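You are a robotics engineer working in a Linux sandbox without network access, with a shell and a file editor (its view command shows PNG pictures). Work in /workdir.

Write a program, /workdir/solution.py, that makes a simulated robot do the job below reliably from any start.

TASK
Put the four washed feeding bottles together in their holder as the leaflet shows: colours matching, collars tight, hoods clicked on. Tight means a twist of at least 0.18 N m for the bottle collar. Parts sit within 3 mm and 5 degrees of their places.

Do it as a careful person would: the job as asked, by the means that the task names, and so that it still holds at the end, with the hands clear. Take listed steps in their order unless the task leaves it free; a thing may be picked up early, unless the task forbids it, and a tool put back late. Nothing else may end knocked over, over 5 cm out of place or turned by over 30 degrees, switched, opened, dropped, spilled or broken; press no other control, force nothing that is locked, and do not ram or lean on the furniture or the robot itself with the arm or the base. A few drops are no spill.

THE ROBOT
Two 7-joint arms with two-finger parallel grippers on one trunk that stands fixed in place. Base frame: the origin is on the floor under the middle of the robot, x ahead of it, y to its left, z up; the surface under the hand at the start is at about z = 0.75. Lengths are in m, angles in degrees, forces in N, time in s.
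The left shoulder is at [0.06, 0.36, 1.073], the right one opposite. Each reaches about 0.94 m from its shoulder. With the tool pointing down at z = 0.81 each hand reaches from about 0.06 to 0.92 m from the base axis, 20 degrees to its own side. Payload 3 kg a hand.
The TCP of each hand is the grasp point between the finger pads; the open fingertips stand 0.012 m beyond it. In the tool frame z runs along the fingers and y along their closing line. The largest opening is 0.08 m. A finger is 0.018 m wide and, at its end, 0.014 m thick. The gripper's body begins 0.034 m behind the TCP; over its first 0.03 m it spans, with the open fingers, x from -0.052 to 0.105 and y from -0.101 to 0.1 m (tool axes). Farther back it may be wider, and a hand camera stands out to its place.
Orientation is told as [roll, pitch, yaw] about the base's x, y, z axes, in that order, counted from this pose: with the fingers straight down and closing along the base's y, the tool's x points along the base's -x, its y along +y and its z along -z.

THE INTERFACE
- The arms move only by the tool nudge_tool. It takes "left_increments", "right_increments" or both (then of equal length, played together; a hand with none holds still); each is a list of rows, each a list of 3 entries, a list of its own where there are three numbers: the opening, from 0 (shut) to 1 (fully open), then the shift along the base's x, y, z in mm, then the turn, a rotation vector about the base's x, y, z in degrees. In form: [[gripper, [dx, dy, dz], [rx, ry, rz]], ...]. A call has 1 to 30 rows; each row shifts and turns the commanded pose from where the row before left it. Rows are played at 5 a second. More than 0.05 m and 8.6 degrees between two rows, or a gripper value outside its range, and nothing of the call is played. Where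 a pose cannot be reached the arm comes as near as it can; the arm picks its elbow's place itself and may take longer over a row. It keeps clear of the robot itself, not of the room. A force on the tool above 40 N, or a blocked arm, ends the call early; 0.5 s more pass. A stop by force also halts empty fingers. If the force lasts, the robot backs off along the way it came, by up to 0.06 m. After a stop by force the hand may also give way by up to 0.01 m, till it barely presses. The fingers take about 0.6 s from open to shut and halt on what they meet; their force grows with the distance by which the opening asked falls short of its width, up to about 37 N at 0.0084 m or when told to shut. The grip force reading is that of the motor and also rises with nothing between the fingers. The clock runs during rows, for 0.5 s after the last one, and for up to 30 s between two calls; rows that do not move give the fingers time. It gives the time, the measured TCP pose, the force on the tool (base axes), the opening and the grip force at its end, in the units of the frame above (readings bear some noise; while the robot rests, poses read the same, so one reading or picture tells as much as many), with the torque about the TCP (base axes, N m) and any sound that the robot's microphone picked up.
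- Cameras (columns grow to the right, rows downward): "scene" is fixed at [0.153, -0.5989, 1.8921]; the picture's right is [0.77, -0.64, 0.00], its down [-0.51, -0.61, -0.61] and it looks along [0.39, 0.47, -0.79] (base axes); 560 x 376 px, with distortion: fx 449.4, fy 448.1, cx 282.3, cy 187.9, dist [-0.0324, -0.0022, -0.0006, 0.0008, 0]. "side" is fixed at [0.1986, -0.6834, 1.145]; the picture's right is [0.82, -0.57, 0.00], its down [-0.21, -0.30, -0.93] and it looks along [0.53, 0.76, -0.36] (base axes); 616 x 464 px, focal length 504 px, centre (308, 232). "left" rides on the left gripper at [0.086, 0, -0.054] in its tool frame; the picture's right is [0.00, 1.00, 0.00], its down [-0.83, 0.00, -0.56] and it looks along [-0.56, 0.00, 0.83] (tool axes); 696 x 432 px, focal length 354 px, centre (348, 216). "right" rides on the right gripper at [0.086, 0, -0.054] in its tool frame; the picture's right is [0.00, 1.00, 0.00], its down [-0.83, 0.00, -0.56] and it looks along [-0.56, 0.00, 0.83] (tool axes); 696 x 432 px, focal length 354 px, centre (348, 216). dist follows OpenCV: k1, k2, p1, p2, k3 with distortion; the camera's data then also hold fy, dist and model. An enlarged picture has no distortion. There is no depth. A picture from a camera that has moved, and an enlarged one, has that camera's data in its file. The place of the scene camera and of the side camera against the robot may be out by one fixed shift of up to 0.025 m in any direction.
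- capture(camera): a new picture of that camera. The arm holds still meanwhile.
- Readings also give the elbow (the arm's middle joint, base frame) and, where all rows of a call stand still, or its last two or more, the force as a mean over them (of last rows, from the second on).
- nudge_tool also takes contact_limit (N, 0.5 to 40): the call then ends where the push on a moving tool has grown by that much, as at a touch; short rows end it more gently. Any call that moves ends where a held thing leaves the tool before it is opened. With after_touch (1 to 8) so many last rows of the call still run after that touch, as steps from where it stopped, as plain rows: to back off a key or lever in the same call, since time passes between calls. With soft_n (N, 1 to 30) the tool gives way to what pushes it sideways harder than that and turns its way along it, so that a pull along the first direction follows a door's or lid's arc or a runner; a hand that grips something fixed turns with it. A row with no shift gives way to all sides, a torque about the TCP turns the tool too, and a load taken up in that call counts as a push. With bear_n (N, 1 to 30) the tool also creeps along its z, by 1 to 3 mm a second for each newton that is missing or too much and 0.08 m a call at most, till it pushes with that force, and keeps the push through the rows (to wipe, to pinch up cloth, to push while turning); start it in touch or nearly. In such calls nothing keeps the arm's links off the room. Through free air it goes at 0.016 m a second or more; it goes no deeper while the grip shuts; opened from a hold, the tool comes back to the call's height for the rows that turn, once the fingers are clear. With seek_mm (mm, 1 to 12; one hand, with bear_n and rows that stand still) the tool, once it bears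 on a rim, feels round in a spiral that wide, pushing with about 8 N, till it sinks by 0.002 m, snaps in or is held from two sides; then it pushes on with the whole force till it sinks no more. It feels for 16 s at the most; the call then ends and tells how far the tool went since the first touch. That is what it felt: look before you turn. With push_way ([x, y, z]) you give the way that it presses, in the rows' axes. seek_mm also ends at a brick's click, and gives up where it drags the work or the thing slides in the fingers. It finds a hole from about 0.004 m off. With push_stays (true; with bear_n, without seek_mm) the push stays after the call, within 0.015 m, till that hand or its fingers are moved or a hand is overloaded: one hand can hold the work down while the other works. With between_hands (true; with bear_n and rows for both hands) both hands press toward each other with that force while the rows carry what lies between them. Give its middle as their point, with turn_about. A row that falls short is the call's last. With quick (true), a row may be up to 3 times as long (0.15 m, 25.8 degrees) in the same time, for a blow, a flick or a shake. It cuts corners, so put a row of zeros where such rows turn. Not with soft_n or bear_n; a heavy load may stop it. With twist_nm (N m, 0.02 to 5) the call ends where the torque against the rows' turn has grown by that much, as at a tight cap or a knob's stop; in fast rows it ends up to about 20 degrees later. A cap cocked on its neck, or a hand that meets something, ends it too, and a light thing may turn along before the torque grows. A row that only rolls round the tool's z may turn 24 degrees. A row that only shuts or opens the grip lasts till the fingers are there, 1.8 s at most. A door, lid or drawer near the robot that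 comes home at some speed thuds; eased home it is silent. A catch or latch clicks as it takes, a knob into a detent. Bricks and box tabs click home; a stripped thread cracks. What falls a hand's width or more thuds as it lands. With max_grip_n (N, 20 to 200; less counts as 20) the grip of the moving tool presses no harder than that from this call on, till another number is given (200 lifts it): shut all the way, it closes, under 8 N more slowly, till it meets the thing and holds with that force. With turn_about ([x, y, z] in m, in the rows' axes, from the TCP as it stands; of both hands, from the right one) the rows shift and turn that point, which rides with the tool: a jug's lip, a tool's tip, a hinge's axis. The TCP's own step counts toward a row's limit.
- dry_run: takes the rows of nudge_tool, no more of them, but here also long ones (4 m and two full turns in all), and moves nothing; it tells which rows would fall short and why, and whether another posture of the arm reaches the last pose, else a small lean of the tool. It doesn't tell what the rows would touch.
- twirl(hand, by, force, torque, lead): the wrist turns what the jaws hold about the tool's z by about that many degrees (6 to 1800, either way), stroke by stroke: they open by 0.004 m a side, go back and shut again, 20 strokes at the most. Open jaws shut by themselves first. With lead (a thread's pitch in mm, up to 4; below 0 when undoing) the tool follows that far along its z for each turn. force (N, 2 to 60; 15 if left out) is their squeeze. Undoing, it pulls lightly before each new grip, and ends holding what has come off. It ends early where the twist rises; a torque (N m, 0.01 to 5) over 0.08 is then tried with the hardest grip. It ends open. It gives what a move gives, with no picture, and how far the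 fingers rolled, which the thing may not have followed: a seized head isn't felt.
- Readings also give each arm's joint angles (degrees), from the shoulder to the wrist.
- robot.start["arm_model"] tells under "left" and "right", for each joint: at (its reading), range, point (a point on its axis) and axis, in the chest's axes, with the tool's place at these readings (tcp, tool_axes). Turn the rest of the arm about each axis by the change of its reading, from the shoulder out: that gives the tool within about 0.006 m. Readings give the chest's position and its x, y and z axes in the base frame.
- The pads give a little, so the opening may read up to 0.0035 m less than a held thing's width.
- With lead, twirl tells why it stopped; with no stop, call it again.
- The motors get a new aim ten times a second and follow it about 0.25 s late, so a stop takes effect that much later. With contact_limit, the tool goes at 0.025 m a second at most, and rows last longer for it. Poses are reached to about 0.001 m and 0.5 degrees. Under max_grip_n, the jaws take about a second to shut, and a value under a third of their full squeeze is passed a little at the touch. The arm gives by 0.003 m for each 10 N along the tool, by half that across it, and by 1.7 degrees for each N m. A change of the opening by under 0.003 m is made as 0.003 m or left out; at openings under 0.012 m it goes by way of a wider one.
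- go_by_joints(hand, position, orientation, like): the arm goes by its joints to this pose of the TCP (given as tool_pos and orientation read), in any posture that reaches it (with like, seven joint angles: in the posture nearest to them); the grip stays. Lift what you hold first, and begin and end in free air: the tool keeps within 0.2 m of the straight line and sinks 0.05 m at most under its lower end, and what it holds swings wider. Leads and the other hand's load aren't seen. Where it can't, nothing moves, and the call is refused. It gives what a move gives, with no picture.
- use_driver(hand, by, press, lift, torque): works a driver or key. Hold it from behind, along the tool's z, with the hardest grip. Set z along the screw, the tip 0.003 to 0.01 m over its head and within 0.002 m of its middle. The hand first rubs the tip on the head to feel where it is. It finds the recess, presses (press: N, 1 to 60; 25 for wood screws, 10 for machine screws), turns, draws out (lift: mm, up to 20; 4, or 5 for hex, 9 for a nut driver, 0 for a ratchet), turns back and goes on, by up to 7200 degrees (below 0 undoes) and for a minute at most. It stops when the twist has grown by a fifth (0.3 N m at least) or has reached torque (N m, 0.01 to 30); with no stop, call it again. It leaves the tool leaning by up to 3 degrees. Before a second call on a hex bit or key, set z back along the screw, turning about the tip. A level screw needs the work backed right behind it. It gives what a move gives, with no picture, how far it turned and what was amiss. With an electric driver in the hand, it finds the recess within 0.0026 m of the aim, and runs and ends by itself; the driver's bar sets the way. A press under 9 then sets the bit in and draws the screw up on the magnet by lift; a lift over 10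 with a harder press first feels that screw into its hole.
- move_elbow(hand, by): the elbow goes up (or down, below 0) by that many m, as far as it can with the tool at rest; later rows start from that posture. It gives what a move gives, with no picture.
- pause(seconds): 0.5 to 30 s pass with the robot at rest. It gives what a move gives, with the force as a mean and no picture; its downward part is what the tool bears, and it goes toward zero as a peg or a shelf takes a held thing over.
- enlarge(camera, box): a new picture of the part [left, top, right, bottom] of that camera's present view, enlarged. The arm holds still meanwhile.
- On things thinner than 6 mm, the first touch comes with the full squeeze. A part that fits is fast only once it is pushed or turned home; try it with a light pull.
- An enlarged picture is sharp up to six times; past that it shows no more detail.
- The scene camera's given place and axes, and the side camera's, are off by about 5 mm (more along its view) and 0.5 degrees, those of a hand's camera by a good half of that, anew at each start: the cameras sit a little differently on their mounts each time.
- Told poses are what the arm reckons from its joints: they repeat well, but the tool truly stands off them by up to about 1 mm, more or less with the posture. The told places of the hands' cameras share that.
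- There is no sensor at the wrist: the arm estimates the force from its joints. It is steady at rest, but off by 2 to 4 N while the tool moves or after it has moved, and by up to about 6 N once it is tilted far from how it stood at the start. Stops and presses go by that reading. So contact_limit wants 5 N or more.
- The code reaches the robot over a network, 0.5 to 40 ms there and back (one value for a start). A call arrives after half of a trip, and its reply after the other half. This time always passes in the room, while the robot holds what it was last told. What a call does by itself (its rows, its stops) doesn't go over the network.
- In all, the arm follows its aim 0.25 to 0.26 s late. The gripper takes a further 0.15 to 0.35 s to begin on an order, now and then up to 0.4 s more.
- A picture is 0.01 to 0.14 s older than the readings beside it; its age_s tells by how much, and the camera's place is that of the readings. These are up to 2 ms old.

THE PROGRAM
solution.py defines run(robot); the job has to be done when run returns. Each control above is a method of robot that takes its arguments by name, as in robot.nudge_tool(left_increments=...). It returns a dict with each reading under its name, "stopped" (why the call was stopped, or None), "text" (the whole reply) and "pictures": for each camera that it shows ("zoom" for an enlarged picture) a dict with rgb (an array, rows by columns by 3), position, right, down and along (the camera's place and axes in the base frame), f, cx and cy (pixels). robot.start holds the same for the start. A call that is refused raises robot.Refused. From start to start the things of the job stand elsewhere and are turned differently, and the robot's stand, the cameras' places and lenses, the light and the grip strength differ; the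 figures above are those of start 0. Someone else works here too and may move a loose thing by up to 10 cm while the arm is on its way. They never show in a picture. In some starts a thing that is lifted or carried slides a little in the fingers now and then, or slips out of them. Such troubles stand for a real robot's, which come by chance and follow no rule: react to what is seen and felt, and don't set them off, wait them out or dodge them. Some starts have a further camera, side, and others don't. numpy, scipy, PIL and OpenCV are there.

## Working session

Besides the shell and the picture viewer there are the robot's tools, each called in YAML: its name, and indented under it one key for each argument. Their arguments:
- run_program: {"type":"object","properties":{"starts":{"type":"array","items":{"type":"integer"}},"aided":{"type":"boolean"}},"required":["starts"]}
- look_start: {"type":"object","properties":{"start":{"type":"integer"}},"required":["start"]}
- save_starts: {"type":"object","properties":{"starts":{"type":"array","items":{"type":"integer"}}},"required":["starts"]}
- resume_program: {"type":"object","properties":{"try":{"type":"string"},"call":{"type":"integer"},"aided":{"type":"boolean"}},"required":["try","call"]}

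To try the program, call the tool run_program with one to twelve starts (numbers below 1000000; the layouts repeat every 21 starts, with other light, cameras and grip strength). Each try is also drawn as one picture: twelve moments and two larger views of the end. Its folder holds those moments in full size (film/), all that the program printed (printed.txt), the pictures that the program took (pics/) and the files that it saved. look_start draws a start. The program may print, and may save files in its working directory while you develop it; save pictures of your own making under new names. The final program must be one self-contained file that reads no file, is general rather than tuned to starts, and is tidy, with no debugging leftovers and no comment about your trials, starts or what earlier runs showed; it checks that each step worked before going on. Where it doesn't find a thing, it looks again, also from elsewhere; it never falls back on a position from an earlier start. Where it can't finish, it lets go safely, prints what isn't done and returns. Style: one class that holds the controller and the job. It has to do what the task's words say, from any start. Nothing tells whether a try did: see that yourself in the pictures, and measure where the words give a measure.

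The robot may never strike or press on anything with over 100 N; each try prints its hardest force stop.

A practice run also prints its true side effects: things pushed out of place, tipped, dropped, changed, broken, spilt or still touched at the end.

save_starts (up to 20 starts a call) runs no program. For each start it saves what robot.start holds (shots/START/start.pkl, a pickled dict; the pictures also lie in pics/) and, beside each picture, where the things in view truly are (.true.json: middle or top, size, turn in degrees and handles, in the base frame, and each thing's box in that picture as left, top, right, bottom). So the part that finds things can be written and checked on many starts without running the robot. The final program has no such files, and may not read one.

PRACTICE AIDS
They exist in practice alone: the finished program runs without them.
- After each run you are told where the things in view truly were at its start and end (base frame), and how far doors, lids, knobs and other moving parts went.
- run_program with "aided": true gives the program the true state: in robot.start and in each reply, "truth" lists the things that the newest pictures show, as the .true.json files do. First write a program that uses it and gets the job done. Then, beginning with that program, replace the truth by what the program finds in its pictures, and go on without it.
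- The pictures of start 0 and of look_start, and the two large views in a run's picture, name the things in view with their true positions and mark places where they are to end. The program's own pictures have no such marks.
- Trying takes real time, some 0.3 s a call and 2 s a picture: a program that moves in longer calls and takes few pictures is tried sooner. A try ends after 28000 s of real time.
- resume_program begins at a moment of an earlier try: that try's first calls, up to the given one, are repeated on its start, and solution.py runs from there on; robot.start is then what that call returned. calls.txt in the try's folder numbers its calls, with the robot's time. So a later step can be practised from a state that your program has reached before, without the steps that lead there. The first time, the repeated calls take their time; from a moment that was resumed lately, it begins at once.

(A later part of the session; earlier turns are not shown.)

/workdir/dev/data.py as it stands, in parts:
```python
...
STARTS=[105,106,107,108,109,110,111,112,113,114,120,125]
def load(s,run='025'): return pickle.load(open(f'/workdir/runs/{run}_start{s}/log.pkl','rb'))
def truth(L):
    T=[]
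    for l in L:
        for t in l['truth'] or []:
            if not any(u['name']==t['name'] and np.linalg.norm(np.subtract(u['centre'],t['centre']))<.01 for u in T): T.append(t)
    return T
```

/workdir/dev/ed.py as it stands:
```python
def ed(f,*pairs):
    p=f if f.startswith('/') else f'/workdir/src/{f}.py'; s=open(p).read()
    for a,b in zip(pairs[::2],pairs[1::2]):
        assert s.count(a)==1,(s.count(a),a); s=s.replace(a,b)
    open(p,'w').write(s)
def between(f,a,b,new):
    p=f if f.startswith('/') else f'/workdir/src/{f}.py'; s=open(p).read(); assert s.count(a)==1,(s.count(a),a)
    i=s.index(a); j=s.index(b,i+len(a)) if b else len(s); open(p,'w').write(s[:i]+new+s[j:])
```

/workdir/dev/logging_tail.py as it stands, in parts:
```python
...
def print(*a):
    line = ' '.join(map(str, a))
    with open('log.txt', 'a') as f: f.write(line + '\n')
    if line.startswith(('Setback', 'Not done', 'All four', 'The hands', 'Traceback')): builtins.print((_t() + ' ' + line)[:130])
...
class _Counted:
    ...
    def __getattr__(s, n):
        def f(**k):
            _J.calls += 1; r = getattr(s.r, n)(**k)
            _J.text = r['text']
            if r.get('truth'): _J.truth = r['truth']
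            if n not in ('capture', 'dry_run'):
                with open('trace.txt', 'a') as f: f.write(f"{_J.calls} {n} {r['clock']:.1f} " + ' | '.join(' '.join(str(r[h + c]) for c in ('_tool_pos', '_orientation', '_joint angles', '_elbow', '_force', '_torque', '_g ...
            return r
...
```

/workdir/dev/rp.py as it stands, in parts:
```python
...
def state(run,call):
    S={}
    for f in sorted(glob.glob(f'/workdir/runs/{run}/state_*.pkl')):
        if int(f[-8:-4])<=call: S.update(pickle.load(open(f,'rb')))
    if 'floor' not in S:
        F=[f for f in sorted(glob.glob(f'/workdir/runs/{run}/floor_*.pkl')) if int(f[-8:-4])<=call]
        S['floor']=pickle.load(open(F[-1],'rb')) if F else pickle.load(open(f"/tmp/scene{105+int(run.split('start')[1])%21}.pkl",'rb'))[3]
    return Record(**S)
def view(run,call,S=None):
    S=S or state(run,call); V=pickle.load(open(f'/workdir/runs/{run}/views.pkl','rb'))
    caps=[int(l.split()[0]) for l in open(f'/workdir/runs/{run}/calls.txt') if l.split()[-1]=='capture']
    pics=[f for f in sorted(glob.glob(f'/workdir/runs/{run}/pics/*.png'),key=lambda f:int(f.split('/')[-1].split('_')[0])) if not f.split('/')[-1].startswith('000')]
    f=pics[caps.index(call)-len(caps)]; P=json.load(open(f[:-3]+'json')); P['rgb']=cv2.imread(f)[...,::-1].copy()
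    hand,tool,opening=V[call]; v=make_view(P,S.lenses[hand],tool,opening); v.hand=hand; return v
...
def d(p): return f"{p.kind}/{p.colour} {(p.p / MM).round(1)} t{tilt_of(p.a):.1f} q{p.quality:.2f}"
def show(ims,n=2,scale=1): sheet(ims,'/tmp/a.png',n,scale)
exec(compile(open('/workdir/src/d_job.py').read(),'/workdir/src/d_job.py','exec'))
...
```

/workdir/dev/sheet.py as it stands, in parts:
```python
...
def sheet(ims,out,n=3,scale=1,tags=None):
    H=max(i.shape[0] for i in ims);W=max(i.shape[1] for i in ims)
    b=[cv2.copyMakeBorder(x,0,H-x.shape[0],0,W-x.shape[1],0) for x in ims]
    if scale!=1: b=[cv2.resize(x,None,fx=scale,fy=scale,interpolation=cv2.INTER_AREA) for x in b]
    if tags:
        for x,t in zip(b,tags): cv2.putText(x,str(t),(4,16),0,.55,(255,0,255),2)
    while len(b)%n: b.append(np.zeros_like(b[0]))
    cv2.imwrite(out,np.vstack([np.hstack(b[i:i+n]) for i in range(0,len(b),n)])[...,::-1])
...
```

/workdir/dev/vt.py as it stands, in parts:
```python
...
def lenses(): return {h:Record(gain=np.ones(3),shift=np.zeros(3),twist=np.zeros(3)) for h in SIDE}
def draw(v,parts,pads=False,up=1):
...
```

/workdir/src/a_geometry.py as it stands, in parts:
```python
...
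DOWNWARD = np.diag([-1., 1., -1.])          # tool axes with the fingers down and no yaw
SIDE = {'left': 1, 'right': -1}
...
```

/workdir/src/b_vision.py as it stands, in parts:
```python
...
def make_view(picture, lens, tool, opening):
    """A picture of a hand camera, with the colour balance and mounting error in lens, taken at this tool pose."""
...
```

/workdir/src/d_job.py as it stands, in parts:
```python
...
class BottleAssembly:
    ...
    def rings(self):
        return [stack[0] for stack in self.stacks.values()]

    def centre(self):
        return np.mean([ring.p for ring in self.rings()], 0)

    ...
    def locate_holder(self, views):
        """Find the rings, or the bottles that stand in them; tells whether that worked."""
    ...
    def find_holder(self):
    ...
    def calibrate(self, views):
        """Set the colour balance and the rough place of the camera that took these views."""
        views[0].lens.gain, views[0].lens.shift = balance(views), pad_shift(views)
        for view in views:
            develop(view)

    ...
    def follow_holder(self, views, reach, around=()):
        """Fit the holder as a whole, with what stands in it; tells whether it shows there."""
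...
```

run_program:
  starts: [220,221,222,223,224,226,227,228,229,210,212,230]
  aided: true

```text
start 220: the program ran to its end; ended at 51 s after 38 calls; force stops 0; side effects: none; picture: runs/031_start220/film.png
truly, at the start (base frame, m): bottle holder middle [0.606, 0.081, 0.767], turned -90.0 degrees; feeding bottle middle [0.6, 0.416, 0.814], turned -121.0 degrees; vent tube middle [0.502, 0.465, 0.77], turned 104.0 degrees; rubber teat middle [0.455, -0.136, 0.777], turned -90.0 degrees; feeding bottle middle [0.512, 0.347, 0.814], turned -107.0 degrees; vent tube middle [0.416, 0.329, 0.767], turned 121.0 degrees; rubber teat middle [0.535, -0.136, 0.777], turned -90.0 degrees; feeding bottle middle [0.713, 0.395, 0.814], turned 179.0 degrees; vent tube middle [0.408, 0.499, 0.766], turned 77.0 degrees; rubber teat middle [0.615, -0.136, 0.777], turned -90.0 degrees; feeding bottle middle [0.611, 0.5, 0.814], turned -4.0 degrees; vent tube middle [0.821, 0.296, 0.762], turned -125.0 degrees; rubber teat middle [0.829, -0.213, 0.769], turned -94.0 degrees; bottle collar middle [0.535, -0.213, 0.768], turned -90.0 degrees; bottle hood middle [0.693, -0.333, 0.781], turned -127.0 degrees; bottle collar middle [0.735, -0.105, 0.765], turned -89.0 degrees
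truly, at the end (base frame, m): bottle holder middle [0.606, 0.081, 0.767], turned -90.0 degrees; feeding bottle middle [0.6, 0.416, 0.814], turned -121.0 degrees; vent tube middle [0.502, 0.465, 0.77], turned 104.0 degrees; rubber teat middle [0.455, -0.136, 0.777], turned -90.0 degrees; feeding bottle middle [0.512, 0.347, 0.814], turned -107.0 degrees; vent tube middle [0.416, 0.329, 0.767], turned 121.0 degrees; rubber teat middle [0.535, -0.136, 0.777], turned -90.0 degrees; feeding bottle middle [0.713, 0.395, 0.814], turned 179.0 degrees; vent tube middle [0.408, 0.499, 0.766], turned 77.0 degrees; rubber teat middle [0.615, -0.136, 0.777], turned -90.0 degrees; feeding bottle middle [0.611, 0.5, 0.814], turned -4.0 degrees; vent tube middle [0.821, 0.296, 0.762], turned -125.0 degrees; rubber teat middle [0.829, -0.213, 0.769], turned -94.0 degrees; bottle collar middle [0.535, -0.213, 0.768], turned -90.0 degrees; bottle hood middle [0.693, -0.333, 0.781], turned -127.0 degrees; bottle collar middle [0.735, -0.105, 0.765], turned -89.0 degrees

start 221: the program ran to its end; ended at 51 s after 38 calls; force stops 0; side effects: none; picture: runs/031_start221/film.png
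truly, at the start (base frame, m): bottle holder middle [0.641, -0.023, 0.767], turned -80.0 degrees; feeding bottle middle [0.63, 0.306, 0.814], turned -92.0 degrees; vent tube middle [0.42, 0.322, 0.765], turned -94.0 degrees; rubber teat middle [0.425, -0.267, 0.775], turned -99.0 degrees; feeding bottle middle [0.552, 0.27, 0.814], turned 91.0 degrees; vent tube middle [0.459, 0.366, 0.768], turned -93.0 degrees; rubber teat middle [0.601, -0.247, 0.777], turned 118.0 degrees; feeding bottle middle [0.747, 0.319, 0.814], turned 133.0 degrees; vent tube middle [0.663, 0.415, 0.766], turned -54.0 degrees; rubber teat middle [0.626, -0.32, 0.777], turned 61.0 degrees; feeding bottle middle [0.538, 0.341, 0.814], turned -86.0 degrees; vent tube middle [0.687, 0.229, 0.77], turned 143.0 degrees; rubber teat middle [0.741, -0.254, 0.777], turned -98.0 degrees; bottle collar middle [0.583, -0.473, 0.764], turned -97.0 degrees; bottle hood middle [0.868, -0.412, 0.773], turned -34.0 degrees; bottle collar middle [0.715, -0.359, 0.768], turned 111.0 degrees
truly, at the end (base frame, m): bottle holder middle [0.641, -0.023, 0.767], turned -80.0 degrees; feeding bottle middle [0.63, 0.306, 0.814], turned -92.0 degrees; vent tube middle [0.42, 0.322, 0.765], turned -94.0 degrees; rubber teat middle [0.425, -0.267, 0.775], turned -99.0 degrees; feeding bottle middle [0.552, 0.27, 0.814], turned 91.0 degrees; vent tube middle [0.459, 0.366, 0.768], turned -93.0 degrees; rubber teat middle [0.601, -0.247, 0.777], turned 118.0 degrees; feeding bottle middle [0.747, 0.319, 0.814], turned 133.0 degrees; vent tube middle [0.663, 0.415, 0.766], turned -54.0 degrees; rubber teat middle [0.626, -0.32, 0.777], turned 61.0 degrees; feeding bottle middle [0.538, 0.341, 0.814], turned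 -86.0 degrees; vent tube middle [0.687, 0.229, 0.77], turned 143.0 degrees; rubber teat middle [0.741, -0.254, 0.777], turned -98.0 degrees; bottle collar middle [0.583, -0.473, 0.764], turned -97.0 degrees; bottle hood middle [0.868, -0.412, 0.773], turned -34.0 degrees; bottle collar middle [0.715, -0.359, 0.768], turned 111.0 degrees

start 222: the program ran to its end; ended at 125 s after 71 calls; force stops 0; side effects: none; picture: runs/031_start222/film.png
truly, at the start (base frame, m): bottle holder middle [0.652, 0.082, 0.767], turned -87.0 degrees; feeding bottle middle [0.619, 0.504, 0.814], turned 13.0 degrees; vent tube middle [0.574, 0.417, 0.77], turned -114.0 degrees; rubber teat middle [0.512, -0.141, 0.777], turned -89.0 degrees; feeding bottle middle [0.485, 0.443, 0.814], turned -53.0 degrees; vent tube middle [0.605, 0.344, 0.77], turned -114.0 degrees; rubber teat middle [0.568, -0.143, 0.777], turned -164.0 degrees; feeding bottle middle [0.791, 0.245, 0.806], turned 141.0 degrees; vent tube middle [0.688, 0.308, 0.77], turned 122.0 degrees; rubber teat middle [0.672, -0.14, 0.777], turned -89.0 degrees; feeding bottle middle [0.633, 0.419, 0.814], turned -11.0 degrees; vent tube middle [0.809, 0.497, 0.767], turned -59.0 degrees; rubber teat middle [0.735, -0.115, 0.777], turned 30.0 degrees; bottle collar middle [0.593, -0.217, 0.768], turned -89.0 degrees; bottle hood middle [0.793, -0.336, 0.779], turned 73.0 degrees; bottle collar middle [0.79, -0.245, 0.768], turned -127.0 degrees
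truly, at the end (base frame, m): bottle holder middle [0.652, 0.082, 0.767], turned -87.0 degrees; feeding bottle middle [0.619, 0.504, 0.814], turned 13.0 degrees; vent tube middle [0.574, 0.417, 0.77], turned -114.0 degrees; rubber teat middle [0.512, -0.141, 0.777], turned -89.0 degrees; feeding bottle middle [0.485, 0.443, 0.814], turned -53.0 degrees; vent tube middle [0.605, 0.344, 0.77], turned -114.0 degrees; rubber teat middle [0.568, -0.143, 0.777], turned -164.0 degrees; feeding bottle middle [0.791, 0.245, 0.806], turned 141.0 degrees; vent tube middle [0.688, 0.308, 0.77], turned 122.0 degrees; rubber teat middle [0.672, -0.14, 0.777], turned -89.0 degrees; feeding bottle middle [0.633, 0.419, 0.814], turned -11.0 degrees; vent tube middle [0.809, 0.497, 0.767], turned -59.0 degrees; rubber teat middle [0.735, -0.115, 0.777], turned 30.0 degrees; bottle collar middle [0.593, -0.217, 0.768], turned -89.0 degrees; bottle hood middle [0.793, -0.336, 0.779], turned 73.0 degrees; bottle collar middle [0.79, -0.245, 0.768], turned -127.0 degrees

start 223: the program ran to its end; ended at 50 s after 38 calls; force stops 0; side effects: none; picture: runs/031_start223/film.png
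truly, at the start (base frame, m): bottle holder middle [0.618, -0.015, 0.767], turned -97.0 degrees; feeding bottle middle [0.62, 0.331, 0.814], turned -155.0 degrees; vent tube middle [0.491, 0.21, 0.77], turned 30.0 degrees; rubber teat middle [0.426, -0.235, 0.777], turned -6.0 degrees; feeding bottle middle [0.469, 0.279, 0.814], turned 8.0 degrees; vent tube middle [0.557, 0.321, 0.77], turned -53.0 degrees; rubber teat middle [0.527, -0.249, 0.777], turned 81.0 degrees; feeding bottle middle [0.727, 0.387, 0.814], turned -126.0 degrees; vent tube middle [0.599, 0.234, 0.77], turned -32.0 degrees; rubber teat middle [0.625, -0.238, 0.777], turned -90.0 degrees; feeding bottle middle [0.49, 0.396, 0.814], turned -15.0 degrees; vent tube middle [0.749, 0.224, 0.791], turned -176.0 degrees; rubber teat middle [0.913, -0.379, 0.769], turned 33.0 degrees; bottle collar middle [0.522, -0.344, 0.768], turned 92.0 degrees; bottle hood middle [0.725, -0.417, 0.781], turned 67.0 degrees; bottle collar middle [0.82, -0.339, 0.76], turned -116.0 degrees
truly, at the end (base frame, m): bottle holder middle [0.618, -0.015, 0.767], turned -97.0 degrees; feeding bottle middle [0.62, 0.331, 0.814], turned -155.0 degrees; vent tube middle [0.491, 0.21, 0.77], turned 30.0 degrees; rubber teat middle [0.426, -0.235, 0.777], turned -6.0 degrees; feeding bottle middle [0.469, 0.279, 0.814], turned 8.0 degrees; vent tube middle [0.557, 0.321, 0.77], turned -53.0 degrees; rubber teat middle [0.527, -0.249, 0.777], turned 81.0 degrees; feeding bottle middle [0.727, 0.387, 0.814], turned -126.0 degrees; vent tube middle [0.599, 0.234, 0.77], turned -32.0 degrees; rubber teat middle [0.625, -0.238, 0.777], turned -90.0 degrees; feeding bottle middle [0.49, 0.396, 0.814], turned -15.0 degrees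; vent tube middle [0.749, 0.224, 0.791], turned -176.0 degrees; rubber teat middle [0.913, -0.379, 0.769], turned 33.0 degrees; bottle collar middle [0.522, -0.344, 0.768], turned 92.0 degrees; bottle hood middle [0.725, -0.417, 0.781], turned 67.0 degrees; bottle collar middle [0.82, -0.339, 0.76], turned -116.0 degrees

start 224: the program ran to its end; ended at 51 s after 38 calls; force stops 0; side effects: none; picture: runs/031_start224/film.png
truly, at the start (base frame, m): bottle holder middle [0.682, 0.025, 0.767], turned -82.0 degrees; feeding bottle middle [0.742, 0.313, 0.814], turned 80.0 degrees; vent tube middle [0.562, 0.441, 0.768], turned 4.0 degrees; rubber teat middle [0.565, -0.188, 0.777], turned -90.0 degrees; feeding bottle middle [0.571, 0.351, 0.814], turned -88.0 degrees; vent tube middle [0.632, 0.269, 0.77], turned 156.0 degrees; rubber teat middle [0.645, -0.188, 0.777], turned -90.0 degrees; feeding bottle middle [0.905, 0.322, 0.806], turned -118.0 degrees; vent tube middle [0.659, 0.427, 0.77], turned 168.0 degrees; rubber teat middle [0.725, -0.188, 0.777], turned -90.0 degrees; feeding bottle middle [0.744, 0.433, 0.814], turned 149.0 degrees; vent tube middle [0.85, 0.407, 0.766], turned -50.0 degrees; rubber teat middle [0.827, -0.198, 0.777], turned 15.0 degrees; bottle collar middle [0.645, -0.281, 0.768], turned 176.0 degrees; bottle hood middle [0.935, -0.282, 0.773], turned -2.0 degrees; bottle collar middle [0.795, -0.296, 0.768], turned 73.0 degrees
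truly, at the end (base frame, m): bottle holder middle [0.682, 0.025, 0.767], turned -82.0 degrees; feeding bottle middle [0.742, 0.313, 0.814], turned 80.0 degrees; vent tube middle [0.562, 0.441, 0.768], turned 4.0 degrees; rubber teat middle [0.565, -0.188, 0.777], turned -90.0 degrees; feeding bottle middle [0.571, 0.351, 0.814], turned -88.0 degrees; vent tube middle [0.632, 0.269, 0.77], turned 156.0 degrees; rubber teat middle [0.645, -0.188, 0.777], turned -90.0 degrees; feeding bottle middle [0.905, 0.322, 0.806], turned -118.0 degrees; vent tube middle [0.659, 0.427, 0.77], turned 168.0 degrees; rubber teat middle [0.725, -0.188, 0.777], turned -90.0 degrees; feeding bottle middle [0.744, 0.433, 0.814], turned 149.0 degrees; vent tube middle [0.85, 0.407, 0.766], turned -50.0 degrees; rubber teat middle [0.827, -0.198, 0.777], turned 15.0 degrees; bottle collar middle [0.645, -0.281, 0.768], turned 176.0 degrees; bottle hood middle [0.935, -0.282, 0.773], turned -2.0 degrees; bottle collar middle [0.795, -0.296, 0.768], turned 73.0 degrees

start 226: the program ran to its end; ended at 126 s after 71 calls; force stops 0; side effects: none; picture: runs/031_start226/film.png
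truly, at the start (base frame, m): bottle holder middle [0.604, 0.077, 0.767], turned -95.0 degrees; feeding bottle middle [0.631, 0.342, 0.814], turned 107.0 degrees; vent tube middle [0.552, 0.423, 0.77], turned 87.0 degrees; rubber teat middle [0.435, -0.136, 0.777], turned -2.0 degrees; feeding bottle middle [0.436, 0.382, 0.814], turned -82.0 degrees; vent tube middle [0.524, 0.296, 0.77], turned 173.0 degrees; rubber teat middle [0.522, -0.13, 0.777], turned -20.0 degrees; feeding bottle middle [0.737, 0.271, 0.814], turned -81.0 degrees; vent tube middle [0.629, 0.476, 0.77], turned 180.0 degrees; rubber teat middle [0.588, -0.126, 0.777], turned 169.0 degrees; feeding bottle middle [0.431, 0.461, 0.814], turned 90.0 degrees; vent tube middle [0.764, 0.447, 0.791], turned 10.0 degrees; rubber teat middle [0.881, -0.277, 0.769], turned 15.0 degrees; bottle collar middle [0.545, -0.215, 0.768], turned -90.0 degrees; bottle hood middle [0.692, -0.132, 0.781], turned 99.0 degrees; bottle collar middle [0.742, -0.225, 0.768], turned 81.0 degrees
truly, at the end (base frame, m): bottle holder middle [0.604, 0.077, 0.767], turned -95.0 degrees; feeding bottle middle [0.631, 0.342, 0.814], turned 107.0 degrees; vent tube middle [0.552, 0.423, 0.77], turned 87.0 degrees; rubber teat middle [0.435, -0.136, 0.777], turned -2.0 degrees; feeding bottle middle [0.436, 0.382, 0.814], turned -82.0 degrees; vent tube middle [0.524, 0.296, 0.77], turned 173.0 degrees; rubber teat middle [0.522, -0.13, 0.777], turned -20.0 degrees; feeding bottle middle [0.737, 0.271, 0.814], turned -81.0 degrees; vent tube middle [0.629, 0.476, 0.77], turned 180.0 degrees; rubber teat middle [0.588, -0.126, 0.777], turned 169.0 degrees; feeding bottle middle [0.431, 0.461, 0.814], turned 90.0 degrees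; vent tube middle [0.764, 0.447, 0.791], turned 10.0 degrees; rubber teat middle [0.881, -0.277, 0.769], turned 15.0 degrees; bottle collar middle [0.545, -0.215, 0.768], turned -90.0 degrees; bottle hood middle [0.692, -0.132, 0.781], turned 99.0 degrees; bottle collar middle [0.742, -0.225, 0.768], turned 81.0 degrees

start 227: the program ran to its end; ended at 128 s after 71 calls; force stops 0; side effects: none; picture: runs/031_start227/film.png
truly, at the start (base frame, m): bottle holder middle [0.679, 0.087, 0.767], turned -81.0 degrees; feeding bottle middle [0.744, 0.488, 0.814], turned 76.0 degrees; vent tube middle [0.514, 0.353, 0.765], turned 120.0 degrees; rubber teat middle [0.565, -0.138, 0.777], turned -90.0 degrees; feeding bottle middle [0.588, 0.464, 0.814], turned -12.0 degrees; vent tube middle [0.638, 0.332, 0.77], turned 114.0 degrees; rubber teat middle [0.667, -0.136, 0.777], turned -5.0 degrees; feeding bottle middle [0.873, 0.261, 0.806], turned 116.0 degrees; vent tube middle [0.722, 0.315, 0.807], turned -88.0 degrees; rubber teat middle [0.725, -0.138, 0.777], turned -90.0 degrees; feeding bottle middle [0.746, 0.38, 0.814], turned 174.0 degrees; vent tube middle [0.9, 0.349, 0.791], turned 40.0 degrees; rubber teat middle [0.831, -0.127, 0.777], turned 40.0 degrees; bottle collar middle [0.638, -0.262, 0.768], turned 128.0 degrees; bottle hood middle [0.805, -0.298, 0.781], turned -90.0 degrees; bottle collar middle [0.92, -0.284, 0.76], turned -58.0 degrees
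truly, at the end (base frame, m): bottle holder middle [0.679, 0.087, 0.767], turned -81.0 degrees; feeding bottle middle [0.744, 0.488, 0.814], turned 76.0 degrees; vent tube middle [0.514, 0.353, 0.765], turned 120.0 degrees; rubber teat middle [0.565, -0.138, 0.777], turned -90.0 degrees; feeding bottle middle [0.588, 0.464, 0.814], turned -12.0 degrees; vent tube middle [0.638, 0.332, 0.77], turned 114.0 degrees; rubber teat middle [0.667, -0.136, 0.777], turned -5.0 degrees; feeding bottle middle [0.873, 0.261, 0.806], turned 116.0 degrees; vent tube middle [0.722, 0.315, 0.807], turned -88.0 degrees; rubber teat middle [0.725, -0.138, 0.777], turned -90.0 degrees; feeding bottle middle [0.746, 0.38, 0.814], turned 174.0 degrees; vent tube middle [0.9, 0.349, 0.791], turned 40.0 degrees; rubber teat middle [0.831, -0.127, 0.777], turned 40.0 degrees; bottle collar middle [0.638, -0.262, 0.768], turned 128.0 degrees; bottle hood middle [0.805, -0.298, 0.781], turned -90.0 degrees; bottle collar middle [0.92, -0.284, 0.76], turned -58.0 degrees

start 228: the program ran to its end; ended at 129 s after 71 calls; force stops 0; side effects: none; picture: runs/031_start228/film.png
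truly, at the start (base frame, m): bottle holder middle [0.732, 0.082, 0.767], turned -78.0 degrees; feeding bottle middle [0.72, 0.353, 0.814], turned 41.0 degrees; vent tube middle [0.531, 0.347, 0.766], turned 139.0 degrees; rubber teat middle [0.573, -0.375, 0.769], turned 36.0 degrees; feeding bottle middle [0.547, 0.429, 0.814], turned 76.0 degrees; vent tube middle [0.629, 0.302, 0.806], turned -79.0 degrees; rubber teat middle [0.66, -0.293, 0.777], turned 95.0 degrees; feeding bottle middle [0.811, 0.448, 0.814], turned -1.0 degrees; vent tube middle [0.619, 0.378, 0.77], turned 5.0 degrees; rubber teat middle [0.725, -0.138, 0.777], turned -90.0 degrees; feeding bottle middle [0.656, 0.493, 0.814], turned 43.0 degrees; vent tube middle [0.897, 0.428, 0.791], turned 35.0 degrees; rubber teat middle [0.924, -0.295, 0.769], turned -99.0 degrees; bottle collar middle [0.645, -0.215, 0.768], turned -90.0 degrees; bottle hood middle [0.785, -0.329, 0.781], turned 118.0 degrees; bottle collar middle [0.901, -0.2, 0.76], turned 8.0 degrees
truly, at the end (base frame, m): bottle holder middle [0.732, 0.082, 0.767], turned -78.0 degrees; feeding bottle middle [0.72, 0.353, 0.814], turned 41.0 degrees; vent tube middle [0.531, 0.347, 0.766], turned 139.0 degrees; rubber teat middle [0.573, -0.375, 0.769], turned 36.0 degrees; feeding bottle middle [0.547, 0.429, 0.814], turned 76.0 degrees; vent tube middle [0.629, 0.302, 0.806], turned -79.0 degrees; rubber teat middle [0.66, -0.293, 0.777], turned 95.0 degrees; feeding bottle middle [0.811, 0.448, 0.814], turned -1.0 degrees; vent tube middle [0.619, 0.378, 0.77], turned 5.0 degrees; rubber teat middle [0.725, -0.138, 0.777], turned -90.0 degrees; feeding bottle middle [0.656, 0.493, 0.814], turned 43.0 degrees; vent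 tube middle [0.897, 0.428, 0.791], turned 35.0 degrees; rubber teat middle [0.924, -0.295, 0.769], turned -99.0 degrees; bottle collar middle [0.645, -0.215, 0.768], turned -90.0 degrees; bottle hood middle [0.785, -0.329, 0.781], turned 118.0 degrees; bottle collar middle [0.901, -0.2, 0.76], turned 8.0 degrees

start 229: the program ran to its end; ended at 50 s after 38 calls; force stops 0; side effects: none; picture: runs/031_start229/film.png
truly, at the start (base frame, m): bottle holder middle [0.702, -0.076, 0.767], turned -81.0 degrees; feeding bottle middle [0.706, 0.311, 0.814], turned 102.0 degrees; vent tube middle [0.59, 0.337, 0.765], turned -17.0 degrees; rubber teat middle [0.565, -0.288, 0.777], turned -90.0 degrees; feeding bottle middle [0.565, 0.243, 0.814], turned -90.0 degrees; vent tube middle [0.625, 0.348, 0.766], turned -13.0 degrees; rubber teat middle [0.675, -0.287, 0.777], turned 84.0 degrees; feeding bottle middle [0.779, 0.241, 0.814], turned 74.0 degrees; vent tube middle [0.685, 0.224, 0.77], turned -46.0 degrees; rubber teat middle [0.737, -0.287, 0.777], turned -84.0 degrees; feeding bottle middle [0.65, 0.22, 0.814], turned 25.0 degrees; vent tube middle [0.847, 0.103, 0.791], turned 122.0 degrees; rubber teat middle [0.812, -0.264, 0.777], turned -174.0 degrees; bottle collar middle [0.715, -0.371, 0.768], turned 61.0 degrees; bottle hood middle [0.93, -0.397, 0.773], turned 97.0 degrees; bottle collar middle [0.805, -0.365, 0.768], turned -90.0 degrees
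truly, at the end (base frame, m): bottle holder middle [0.702, -0.076, 0.767], turned -81.0 degrees; feeding bottle middle [0.706, 0.311, 0.814], turned 102.0 degrees; vent tube middle [0.59, 0.337, 0.765], turned -17.0 degrees; rubber teat middle [0.565, -0.288, 0.777], turned -90.0 degrees; feeding bottle middle [0.565, 0.243, 0.814], turned -90.0 degrees; vent tube middle [0.625, 0.348, 0.766], turned -13.0 degrees; rubber teat middle [0.675, -0.287, 0.777], turned 84.0 degrees; feeding bottle middle [0.779, 0.241, 0.814], turned 74.0 degrees; vent tube middle [0.685, 0.224, 0.77], turned -46.0 degrees; rubber teat middle [0.737, -0.287, 0.777], turned -84.0 degrees; feeding bottle middle [0.65, 0.22, 0.814], turned 25.0 degrees; vent tube middle [0.847, 0.103, 0.791], turned 122.0 degrees; rubber teat middle [0.812, -0.264, 0.777], turned -174.0 degrees; bottle collar middle [0.715, -0.371, 0.768], turned 61.0 degrees; bottle hood middle [0.93, -0.397, 0.773], turned 97.0 degrees; bottle collar middle [0.805, -0.365, 0.768], turned -90.0 degrees

start 210: the program ran to its end; ended at 127 s after 71 calls; force stops 0; side effects: none; picture: runs/031_start210/film.png
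truly, at the start (base frame, m): bottle holder middle [0.67, 0.135, 0.767], turned -91.0 degrees; feeding bottle middle [0.649, 0.405, 0.814], turned -91.0 degrees; vent tube middle [0.478, 0.368, 0.77], turned -18.0 degrees; rubber teat middle [0.533, -0.115, 0.777], turned -67.0 degrees; feeding bottle middle [0.641, 0.533, 0.814], turned 18.0 degrees; vent tube middle [0.469, 0.466, 0.77], turned -167.0 degrees; rubber teat middle [0.466, -0.079, 0.774], turned -61.0 degrees; feeding bottle middle [0.763, 0.415, 0.814], turned 48.0 degrees; vent tube middle [0.514, 0.43, 0.77], turned -55.0 degrees; rubber teat middle [0.675, -0.088, 0.777], turned -90.0 degrees; feeding bottle middle [0.567, 0.517, 0.814], turned -90.0 degrees; vent tube middle [0.73, 0.535, 0.77], turned 35.0 degrees; rubber teat middle [0.835, -0.153, 0.769], turned -93.0 degrees; bottle collar middle [0.605, -0.134, 0.768], turned 13.0 degrees; bottle hood middle [0.741, -0.071, 0.781], turned 103.0 degrees; bottle collar middle [0.943, -0.267, 0.76], turned -126.0 degrees
truly, at the end (base frame, m): bottle holder middle [0.67, 0.135, 0.767], turned -91.0 degrees; feeding bottle middle [0.649, 0.405, 0.814], turned -91.0 degrees; vent tube middle [0.478, 0.368, 0.77], turned -18.0 degrees; rubber teat middle [0.533, -0.115, 0.777], turned -67.0 degrees; feeding bottle middle [0.641, 0.533, 0.814], turned 18.0 degrees; vent tube middle [0.469, 0.466, 0.77], turned -167.0 degrees; rubber teat middle [0.466, -0.079, 0.774], turned -61.0 degrees; feeding bottle middle [0.763, 0.415, 0.814], turned 48.0 degrees; vent tube middle [0.514, 0.43, 0.77], turned -55.0 degrees; rubber teat middle [0.675, -0.088, 0.777], turned -90.0 degrees; feeding bottle middle [0.567, 0.517, 0.814], turned -90.0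 degrees; vent tube middle [0.73, 0.535, 0.77], turned 35.0 degrees; rubber teat middle [0.835, -0.153, 0.769], turned -93.0 degrees; bottle collar middle [0.605, -0.134, 0.768], turned 13.0 degrees; bottle hood middle [0.741, -0.071, 0.781], turned 103.0 degrees; bottle collar middle [0.943, -0.267, 0.76], turned -126.0 degrees

start 212: the program ran to its end; ended at 131 s after 71 calls; force stops 0; side effects: none; picture: runs/031_start212/film.png
truly, at the start (base frame, m): bottle holder middle [0.702, 0.13, 0.767], turned -94.0 degrees; feeding bottle middle [0.725, 0.443, 0.814], turned -90.0 degrees; vent tube middle [0.598, 0.355, 0.77], turned -1.0 degrees; rubber teat middle [0.514, -0.123, 0.774], turned -101.0 degrees; feeding bottle middle [0.529, 0.507, 0.814], turned -103.0 degrees; vent tube middle [0.655, 0.505, 0.77], turned 150.0 degrees; rubber teat middle [0.645, -0.088, 0.777], turned -90.0 degrees; feeding bottle middle [0.905, 0.32, 0.803], turned -175.0 degrees; vent tube middle [0.604, 0.498, 0.77], turned -93.0 degrees; rubber teat middle [0.615, -0.319, 0.769], turned 61.0 degrees; feeding bottle middle [0.608, 0.424, 0.814], turned 41.0 degrees; vent tube middle [0.868, 0.392, 0.791], turned -95.0 degrees; rubber teat middle [0.763, -0.066, 0.777], turned -26.0 degrees; bottle collar middle [0.638, -0.153, 0.768], turned 160.0 degrees; bottle hood middle [0.853, -0.146, 0.78], turned 88.0 degrees; bottle collar middle [0.917, -0.285, 0.76], turned 102.0 degrees
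truly, at the end (base frame, m): bottle holder middle [0.702, 0.13, 0.767], turned -94.0 degrees; feeding bottle middle [0.725, 0.443, 0.814], turned -90.0 degrees; vent tube middle [0.598, 0.355, 0.77], turned -1.0 degrees; rubber teat middle [0.514, -0.123, 0.774], turned -101.0 degrees; feeding bottle middle [0.529, 0.507, 0.814], turned -103.0 degrees; vent tube middle [0.655, 0.505, 0.77], turned 150.0 degrees; rubber teat middle [0.645, -0.088, 0.777], turned -90.0 degrees; feeding bottle middle [0.905, 0.32, 0.803], turned -175.0 degrees; vent tube middle [0.604, 0.498, 0.77], turned -93.0 degrees; rubber teat middle [0.615, -0.319, 0.769], turned 61.0 degrees; feeding bottle middle [0.608, 0.424, 0.814], turned 41.0 degrees; vent tube middle [0.868, 0.392, 0.791], turned -95.0 degrees; rubber teat middle [0.763, -0.066, 0.777], turned -26.0 degrees; bottle collar middle [0.638, -0.153, 0.768], turned 160.0 degrees; bottle hood middle [0.853, -0.146, 0.78], turned 88.0 degrees; bottle collar middle [0.917, -0.285, 0.76], turned 102.0 degrees

start 230: the program crashed; ended at 52 s after 38 calls; force stops 0; side effects: none; picture: runs/031_start230/film.png
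truly, at the start (base frame, m): bottle holder middle [0.762, 0.121, 0.767], turned -93.0 degrees; feeding bottle middle [0.767, 0.524, 0.814], turned -170.0 degrees; vent tube middle [0.634, 0.364, 0.77], turned 2.0 degrees; rubber teat middle [0.604, -0.231, 0.777], turned 38.0 degrees; feeding bottle middle [0.606, 0.493, 0.814], turned -37.0 degrees; vent tube middle [0.564, 0.425, 0.765], turned -40.0 degrees; rubber teat middle [0.875, -0.31, 0.773], turned 86.0 degrees; feeding bottle middle [0.921, 0.415, 0.806], turned -82.0 degrees; vent tube middle [0.688, 0.554, 0.766], turned -47.0 degrees; rubber teat middle [0.564, -0.089, 0.774], turned -48.0 degrees; feeding bottle middle [0.68, 0.444, 0.814], turned -88.0 degrees; vent tube middle [0.844, 0.463, 0.77], turned -149.0 degrees; rubber teat middle [0.824, -0.086, 0.777], turned -30.0 degrees; bottle collar middle [0.689, -0.137, 0.768], turned 32.0 degrees; bottle hood middle [0.947, -0.225, 0.773], turned -106.0 degrees; bottle collar middle [0.849, -0.23, 0.768], turned -35.0 degrees
truly, at the end (base frame, m): bottle holder middle [0.762, 0.121, 0.767], turned -93.0 degrees; feeding bottle middle [0.767, 0.524, 0.814], turned -170.0 degrees; vent tube middle [0.634, 0.364, 0.77], turned 2.0 degrees; rubber teat middle [0.604, -0.231, 0.777], turned 38.0 degrees; feeding bottle middle [0.606, 0.493, 0.814], turned -37.0 degrees; vent tube middle [0.564, 0.425, 0.765], turned -40.0 degrees; rubber teat middle [0.875, -0.31, 0.773], turned 86.0 degrees; feeding bottle middle [0.921, 0.415, 0.806], turned -82.0 degrees; vent tube middle [0.688, 0.554, 0.766], turned -47.0 degrees; rubber teat middle [0.564, -0.089, 0.774], turned -48.0 degrees; feeding bottle middle [0.68, 0.444, 0.814], turned -88.0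 degrees; vent tube middle [0.844, 0.463, 0.77], turned -149.0 degrees; rubber teat middle [0.824, -0.086, 0.777], turned -30.0 degrees; bottle collar middle [0.689, -0.137, 0.768], turned 32.0 degrees; bottle hood middle [0.947, -0.225, 0.773], turned -106.0 degrees; bottle collar middle [0.849, -0.23, 0.768], turned -35.0 degrees
Traceback (most recent call last):
  File "solution.py", line 1789, in run
    job.let_go_safely(); job.survey()
                         ~~~~~~~~~~^^
  File "solution.py", line 1730, in survey
    t = time.process_time(); super().survey()
                             ~~~~~~~~~~~~~~^^
  File "solution.py", line 1197, in survey
    raise RuntimeError('the holder is not where it was')
RuntimeError: the holder is not where it was
```

```bash
cd /workdir; for d in runs/031_*; do echo $d; grep -v posture $d/log.txt | cut -c1-330; done
```

```text
runs/031_start210
[38 t52] SURVEY [0.67   0.1346 0.76  ] 4 blocks; wanted [('collar', 'yellow')] cpu 45 [array([-0. ,  3.2, -5.4]), array([ 0.9,  0.2, -0.7])]
   weak: ['collar/blue [ 675.6 -248.1  761.2] t1 q0.24 s0.80', 'hood/yellow [ 492.7 -307.   791.7] t160 q0.26 s0.71']
[71 t128] SURVEY [0.6701 0.1345 0.76  ] 4 blocks; wanted [] cpu 17 [array([-0.1,  3. , -5.1]), array([ 0.7,  0.4, -1.1])]
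   weak: ['collar/blue [ 675.6 -248.2  761.2] t1 q0.25 s0.80', 'hood/yellow [ 492.6 -307.5  791.7] t160 q0.31 s0.71', 'collar/yellow [ 755.2 -320.8  778.6] t163 q0.25 s0.64']
[71 t128] END wall 347 cpu 63
runs/031_start212
[38 t53] SURVEY [0.7023 0.1297 0.76  ] 4 blocks; wanted [('hood', 'yellow'), ('teat', 'amber')] cpu 51 [array([ 0.7, -2. , -3.1]), array([-0.3, -0.3,  2.6])]
   weak: ['collar/yellow [ 645.5 -247.7  760.3] t1 q0.25 s0.88', 'tube/white [867.7 391.6 751. ] t0 q0.57 s0.59']
[71 t131] SURVEY [0.7024 0.1295 0.76  ] 4 blocks; wanted [('hood', 'yellow')] cpu 27 [array([ 1. , -1.6, -3.1]), array([-0.3, -0.2,  2.8])]
   weak: ['collar/yellow [ 645.5 -247.8  760.3] t0 q0.23 s0.88', 'tube/white [868.1 391.4 750.7] t0 q0.55 s0.62']
[71 t131] END wall 414 cpu 80
runs/031_start220
[38 t51] SURVEY [0.6059 0.0811 0.76  ] 4 blocks; wanted [] cpu 42 [array([-2.5,  2.1,  0.3]), array([ 2.4, -0.2,  2.5])]
   weak: ['collar/yellow [ 534.9 -296.5  760.8] t1 q0.25 s0.87', 'hood/yellow [ 466.9 -207.1  785.5] t145 q0.23 s0.69']
[38 t51] END wall 234 cpu 43
runs/031_start221
[38 t51] SURVEY [ 0.642 -0.023  0.76 ] 4 blocks; wanted [] cpu 43 [array([-2.7, -2.7, -4.6]), array([-2.9, -1.2, -0.3])]
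   weak: ['collar/yellow [ 552.6 -406.8  759.2] t2 q0.25 s0.84', 'hood/blue [ 701.5 -491.9  761.8] t81 q0.23 s0.73', 'hood/yellow [ 540.6 -326.8  761.1] t25 q0.35 s0.56']
[38 t51] END wall 250 cpu 44
runs/031_start222
[38 t50] SURVEY [0.6525 0.0831 0.76  ] 4 blocks; wanted [('hood', 'yellow')] cpu 42 [array([-2.2,  4.4, -3.8]), array([0.6, 2.6, 1.9])]
   weak: ['collar/yellow [ 595.1 -300.6  760.5] t1 q0.26 s0.88']
[71 t125] SURVEY [0.6526 0.0831 0.76  ] 4 blocks; wanted [] cpu 15 [array([-2.1,  4.1, -4.1]), array([0.6, 3. , 1.8])]
   weak: ['collar/yellow [ 595.2 -300.6  760.5] t1 q0.23 s0.88', 'hood/yellow [ 657.  -369.   795.5] t174 q0.22 s0.73']
[71 t125] END wall 325 cpu 59
runs/031_start223
[38 t50] SURVEY [ 0.6168 -0.0144  0.76  ] 4 blocks; wanted [] cpu 45 [array([ 2.1,  1.6, -3.9]), array([ 1.4, -1.4,  5.1])]
   weak: ['tube/white [747.9 223.9 750.5] t0 q0.50 s0.61']
[38 t50] END wall 168 cpu 45
runs/031_start224
[38 t51] SURVEY [0.6808 0.0256 0.76  ] 4 blocks; wanted [] cpu 47 [array([-0.5,  3.3,  2.8]), array([ 1.8,  1.1, -1.6])]
   weak: ['collar/yellow [ 647.1 -390.7  760.1] t1 q0.30 s0.82', 'hood/blue [ 792.9 -402.5  780.5] t97 q0.24 s0.70']
[38 t51] END wall 247 cpu 48
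runs/031_start226
[38 t51] SURVEY [0.6029 0.0754 0.76  ] 4 blocks; wanted [('tube', 'white')] cpu 48 [array([ 1.9,  1. , -9. ]), array([ 0.8, -0.3,  3.7])]
   weak: ['hood/yellow [ 465.2 -215.2  746. ] t0 q0.46 s0.62']
[71 t126] SURVEY [0.603  0.0754 0.76  ] 4 blocks; wanted [] cpu 20 [array([ 2. ,  1.2, -8.9]), array([ 0.9, -0.6,  3.6])]
   weak: ['collar/yellow [ 528.6 -373.4  765.1] t169 q0.34 s0.72', 'tube/white [789.3 439.8 764.9] t25 q0.28 s0.82', 'hood/yellow [ 462.5 -214.1  760.9] t25 q0.28 s0.71']
[71 t126] END wall 365 cpu 69
runs/031_start227
[38 t53] SURVEY [0.6783 0.087  0.76  ] 4 blocks; wanted [('tube', 'white')] cpu 55 [array([ 4.9,  1.5, -2.6]), array([-1. ,  0.4, -6.3])]
   weak: ['hood/blue [ 741.4 -373.3  750.2] t1 q0.74 s0.56', 'hood/yellow [ 568.6 -214.1  787.9] t169 q0.31 s0.55', 'tube/white [899.6 347.2 750.9] t0 q0.52 s0.65']
[71 t128] SURVEY [0.6782 0.0871 0.76  ] 4 blocks; wanted [('hood', 'blue'), ('tube', 'white')] cpu 35 [array([ 4.9,  1.6, -2.4]), array([-1.2,  0.5, -6.2])]
   weak: ['hood/green [ 584.6 -339.8  789.5] t175 q0.31 s0.76', 'hood/yellow [ 570.  -215.3  789. ] t166 q0.30 s0.65']
[71 t128] END wall 429 cpu 91
runs/031_start228
[38 t53] SURVEY [0.7315 0.0824 0.76  ] 4 blocks; wanted [('teat', 'amber')] cpu 43 [array([ 0.1,  0.6, -4.6]), array([-0.5,  1.8, -0.5])]
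   weak: []
[71 t128] SURVEY [0.7316 0.0825 0.76  ] 4 blocks; wanted [] cpu 16 [array([ 0. ,  0.6, -4.7]), array([-0.5,  1.8, -0.6])]
   weak: []
[71 t128] END wall 357 cpu 60
runs/031_start229
[38 t50] SURVEY [ 0.7015 -0.0755  0.76  ] 4 blocks; wanted [] cpu 40 [array([-0.5, -0.2,  6.5]), array([-2.2, -1.1, -3.7])]
   weak: []
[38 t50] END wall 167 cpu 41
runs/031_start230grep: runs/031_start230/log.txt: No such file or directory
```

```bash
cd /workdir && cat > dev/sv.py <<'E'
"""offline survey replay"""
from rp import *
import re,ast
def recorded(run):
    D=f'/workdir/runs/{run}'
    if os.path.exists(D+'/log.pkl'):
        L=pickle.load(open(D+'/log.pkl','rb')); out=[]
        for l in L:
            if l['tag'].startswith('close'): continue
            h=l['cam']; st=l['state']; out.append((h,l,(np.array(st[h+'_tool_pos']),Rotation.from_euler('xyz',st[h+'_orientation'],degrees=True).as_matrix()@DOWNWARD),st[h+'_gripper_width']))
        return out,truth(L)
    tr={int(l.split()[0]):l for l in open(D+'/trace.txt')}; out=[]
    for f in sorted(glob.glob(D+'/pics/*.png'),key=lambda f:int(f.split('/')[-1].split('_')[0])):
        n,h=f.split('/')[-1][:-4].split('_'); n=int(n)
        if n==0 or n-1 not in tr or f.replace('.png','.json') not in glob.glob(f[:-4]+'.json'): continue
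        caps=[int(l.split()[0]) for l in open(D+'/calls.txt') if l.split()[-1]=='capture']
        if n not in caps: continue
        P=json.load(open(f[:-3]+'json')); P['rgb']=cv2.imread(f)[...,::-1].copy()
        a=re.findall(r'\[[^\]]*\]',tr[n-1]); w=float(tr[n-1].split()[-2])
        out.append((h,P,(np.array(ast.literal_eval(a[0])),Rotation.from_euler('xyz',ast.literal_eval(a[1]),degrees=True).as_matrix()@DOWNWARD),w))
    return out,None
class Replay(BottleAssembly):
    def __init__(s,run):
        s.rec,s.truth=recorded(run); s.run_name=run; s.layout=int(run.split('start')[1])%21
        start=pickle.load(open(f'/workdir/shots/{s.layout}/start.pkl','rb'))
        super().__init__(Record(start=start)); s.k=0
    def park(s,h): pass
    give_turn=park
    def rise(s,*a): pass
    def next_view(s):
        h,P,tool,w=s.rec[s.k]; s.k+=1; v=make_view(P,s.lenses[h],tool,w); v.hand=h; return v
    def view_from(s,*a): return s.next_view()
    def tour(s):
        s.views=V=[s.next_view() for _ in range(min(10,len(s.rec)-s.k))]
        if not s.tours:
            for h in SIDE: s.calibrate([v for v in V if v.hand==h])
        s.tours+=1; return V
def overlay(j,views,name='/tmp/a.png',n=2,scale=1):
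    sheet([draw(v,[p for p in j.loose+sum(j.stacks.values(),[])]) for v in views],name,n,scale)
E
./py - <<'E'
from sv import *
for run in '031_start210','031_start230','025_start105':
    r,_=recorded(run); print(run,len(r),[(x[0][0],x[2][0].round(2).tolist()) for x in r[:12]])
j=Replay('031_start230'); j.find_holder(); print(j.centre(),j.k); V=j.tour(); print(j.follow_holder(V,.008),[d(r) for r in j.rings()])
print(j.locate_holder(V),j.follow_holder(V,.008),[d(r) for r in j.rings()], [l.shift for l in j.lenses.values()])
overlay(j,V,n=3,scale=.75)
E
```

```text
031_start210 10 [('l', [0.7, 0.36, 1.04]), ('l', [0.81, 0.52, 1.03]), ('r', [0.81, -0.24, 1.03]), ('r', [0.79, -0.0, 1.03]), ('r', [0.57, 0.04, 1.05]), ('r', [0.61, -0.26, 1.07]), ('r', [0.76, -0.21, 1.07]), ('r', [0.77, 0.04, 1.05]), ('r', [0.67, 0.36, 1.12]), ('l', [0.76, 0.24, 1.11])]
031_start230 2 [('l', [0.89, 0.26, 1.03]), ('r', [0.87, -0.02, 1.03])]
025_start105 11 [('l', [0.61, 0.05, 1.05]), ('l', [0.62, 0.29, 1.04]), ('l', [0.62, 0.53, 1.04]), ('l', [0.7, 0.35, 1.04]), ('l', [0.81, 0.53, 1.03]), ('l', [0.79, 0.27, 1.03]), ('r', [0.62, -0.03, 1.04]), ('r', [0.62, -0.27, 1.04]), ('r', [0.7, -0.09, 1.04]), ('r', [0.81, -0.27, 1.03]), ('r', [0.79, -0.01, 1.03])]
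[0.7673 0.1104 0.76  ] 2Traceback (most recent call last):
  File "<stdin>", line 4, in <module>
  File "/workdir/dev/sv.py", line 36, in tour
    for h in SIDE: s.calibrate([v for v in V if v.hand==h])
                   ~~~~~~~~~~~^^^^^^^^^^^^^^^^^^^^^^^^^^^^^
  File "/workdir/src/d_job.py", line 177, in calibrate
    views[0].lens.gain, views[0].lens.shift = balance(views), pad_shift(views)
                                              ~~~~~~~^^^^^^^
  File "/workdir/src/b_vision.py", line 514, in balance
    pixels = np.vstack([view.rgb[::4, ::4].reshape(-1, 3) for view in views]).astype(float)
             ~~~~~~~~~^^^^^^^^^^^^^^^^^^^^^^^^^^^^^^^^^^^^^^^^^^^^^^^^^^^^^^^
    return _nx.concatenate(arrs, 0, dtype=dtype, casting=casting)
           ~~~~~~~~~~~~~~~^^^^^^^^^^^^^^^^^^^^^^^^^^^^^^^^^^^^^^^
ValueError: need at least one array to concatenate
```

View /tmp/a.png

```text
The path /tmp/a.png does not exist. Please provide a valid path.
```

```bash
cd /workdir && ls runs/031_start230/pics | tr '\n' ' '; grep capture runs/031_start230/calls.txt | tr '\n' ';'; ls runs/030_start0/pics | sort -n | head -12 | tr '\n' ' '; cat runs/031_start230/pics/00[1-9]*.json | head -c 600
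```

```text
000_left.json 000_left.png 000_right.json 000_right.png 000_scene.json 000_scene.png 000_side.json 000_side.png 006_left.json 006_left.png 010_left.json 010_left.png 014_left.json 014_left.png 017_left.json 017_left.png 021_left.json 021_left.png 024_left.json 024_left.png 030_right.json 030_right.png 034_right.json 034_right.png 038_right.json 038_right.png 041_right.json 041_right.png 045_right.json 045_right.png 5 8.5 s capture;9 12.8 s capture;12 15.6 s capture;15 19.4 s capture;18 23.4 s capture;21 26.4 s capture;26 37.6 s capture;29 41.8 s capture;32 45.6 s capture;35 49.5 s capture;38 52.1 s capture;481_left.json 481_left.png 489_right.json 489_right.png 497_right.json 497_right.png 502_right.json 502_right.png 513_right.json 513_right.png 518_right.json 518_right.png {"position": [0.499, 0.0508, 1.1984], "right": [0.0003, 1.0, -0.0005], "down": [0.9245, 0.0, 0.3813], "along": [0.3813, -0.0005, -0.9245], "f": 353.6, "cx": 348.0, "cy": 216.0, "age_s": 0.102}
```

```bash
cd /workdir && ./py - <<'E'
from ed import *
between('/workdir/dev/sv.py',"    for f in sorted(glob.glob(D+'/pics/*.png')","        P=json.load","""    pics=[f for f in sorted(glob.glob(D+'/pics/*.png'),key=lambda f:int(f.split('/')[-1].split('_')[0])) if not f.split('/')[-1].startswith('000')]
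    caps=[int(l.split()[0]) for l in open(D+'/calls.txt') if l.split()[-1]=='capture']
    for n,f in zip(caps[-len(pics):],pics):
        h=f.split('_')[-1][:-4]
""")
E
./py - <<'E'
from sv import *
j=Replay('031_start230'); j.find_holder(); print(j.centre(),j.k); V=j.tour(); print(j.follow_holder(V,.008),[d(r) for r in j.rings()])
print(j.locate_holder(V),j.follow_holder(V,.008),[d(r) for r in j.rings()], [l.shift for l in j.lenses.values()])
overlay(j,V,n=3,scale=.75)
E
```

```text
[0.764  0.1225 0.76  ] 1
False ['ring/pink [769.7 239.6 760. ] t0.0 q0.26', 'ring/blue [765.3 161.5 760. ] t0.0 q0.26', 'ring/yellow [760.9  83.4 760. ] t0.0 q0.27', 'ring/green [756.6   5.4 760. ] t0.0 q0.27']
True False ['ring/pink [768.5 239.8 760. ] t0.0 q0.22', 'ring/blue [764.1 161.7 760. ] t0.0 q0.22', 'ring/yellow [759.6  83.7 760. ] t0.0 q0.27', 'ring/green [755.2   5.6 760. ] t0.0 q0.28'] [array([-0.0012,  0.0033, -0.0045]), array([ 0.0012, -0.0015, -0.0102])]
```

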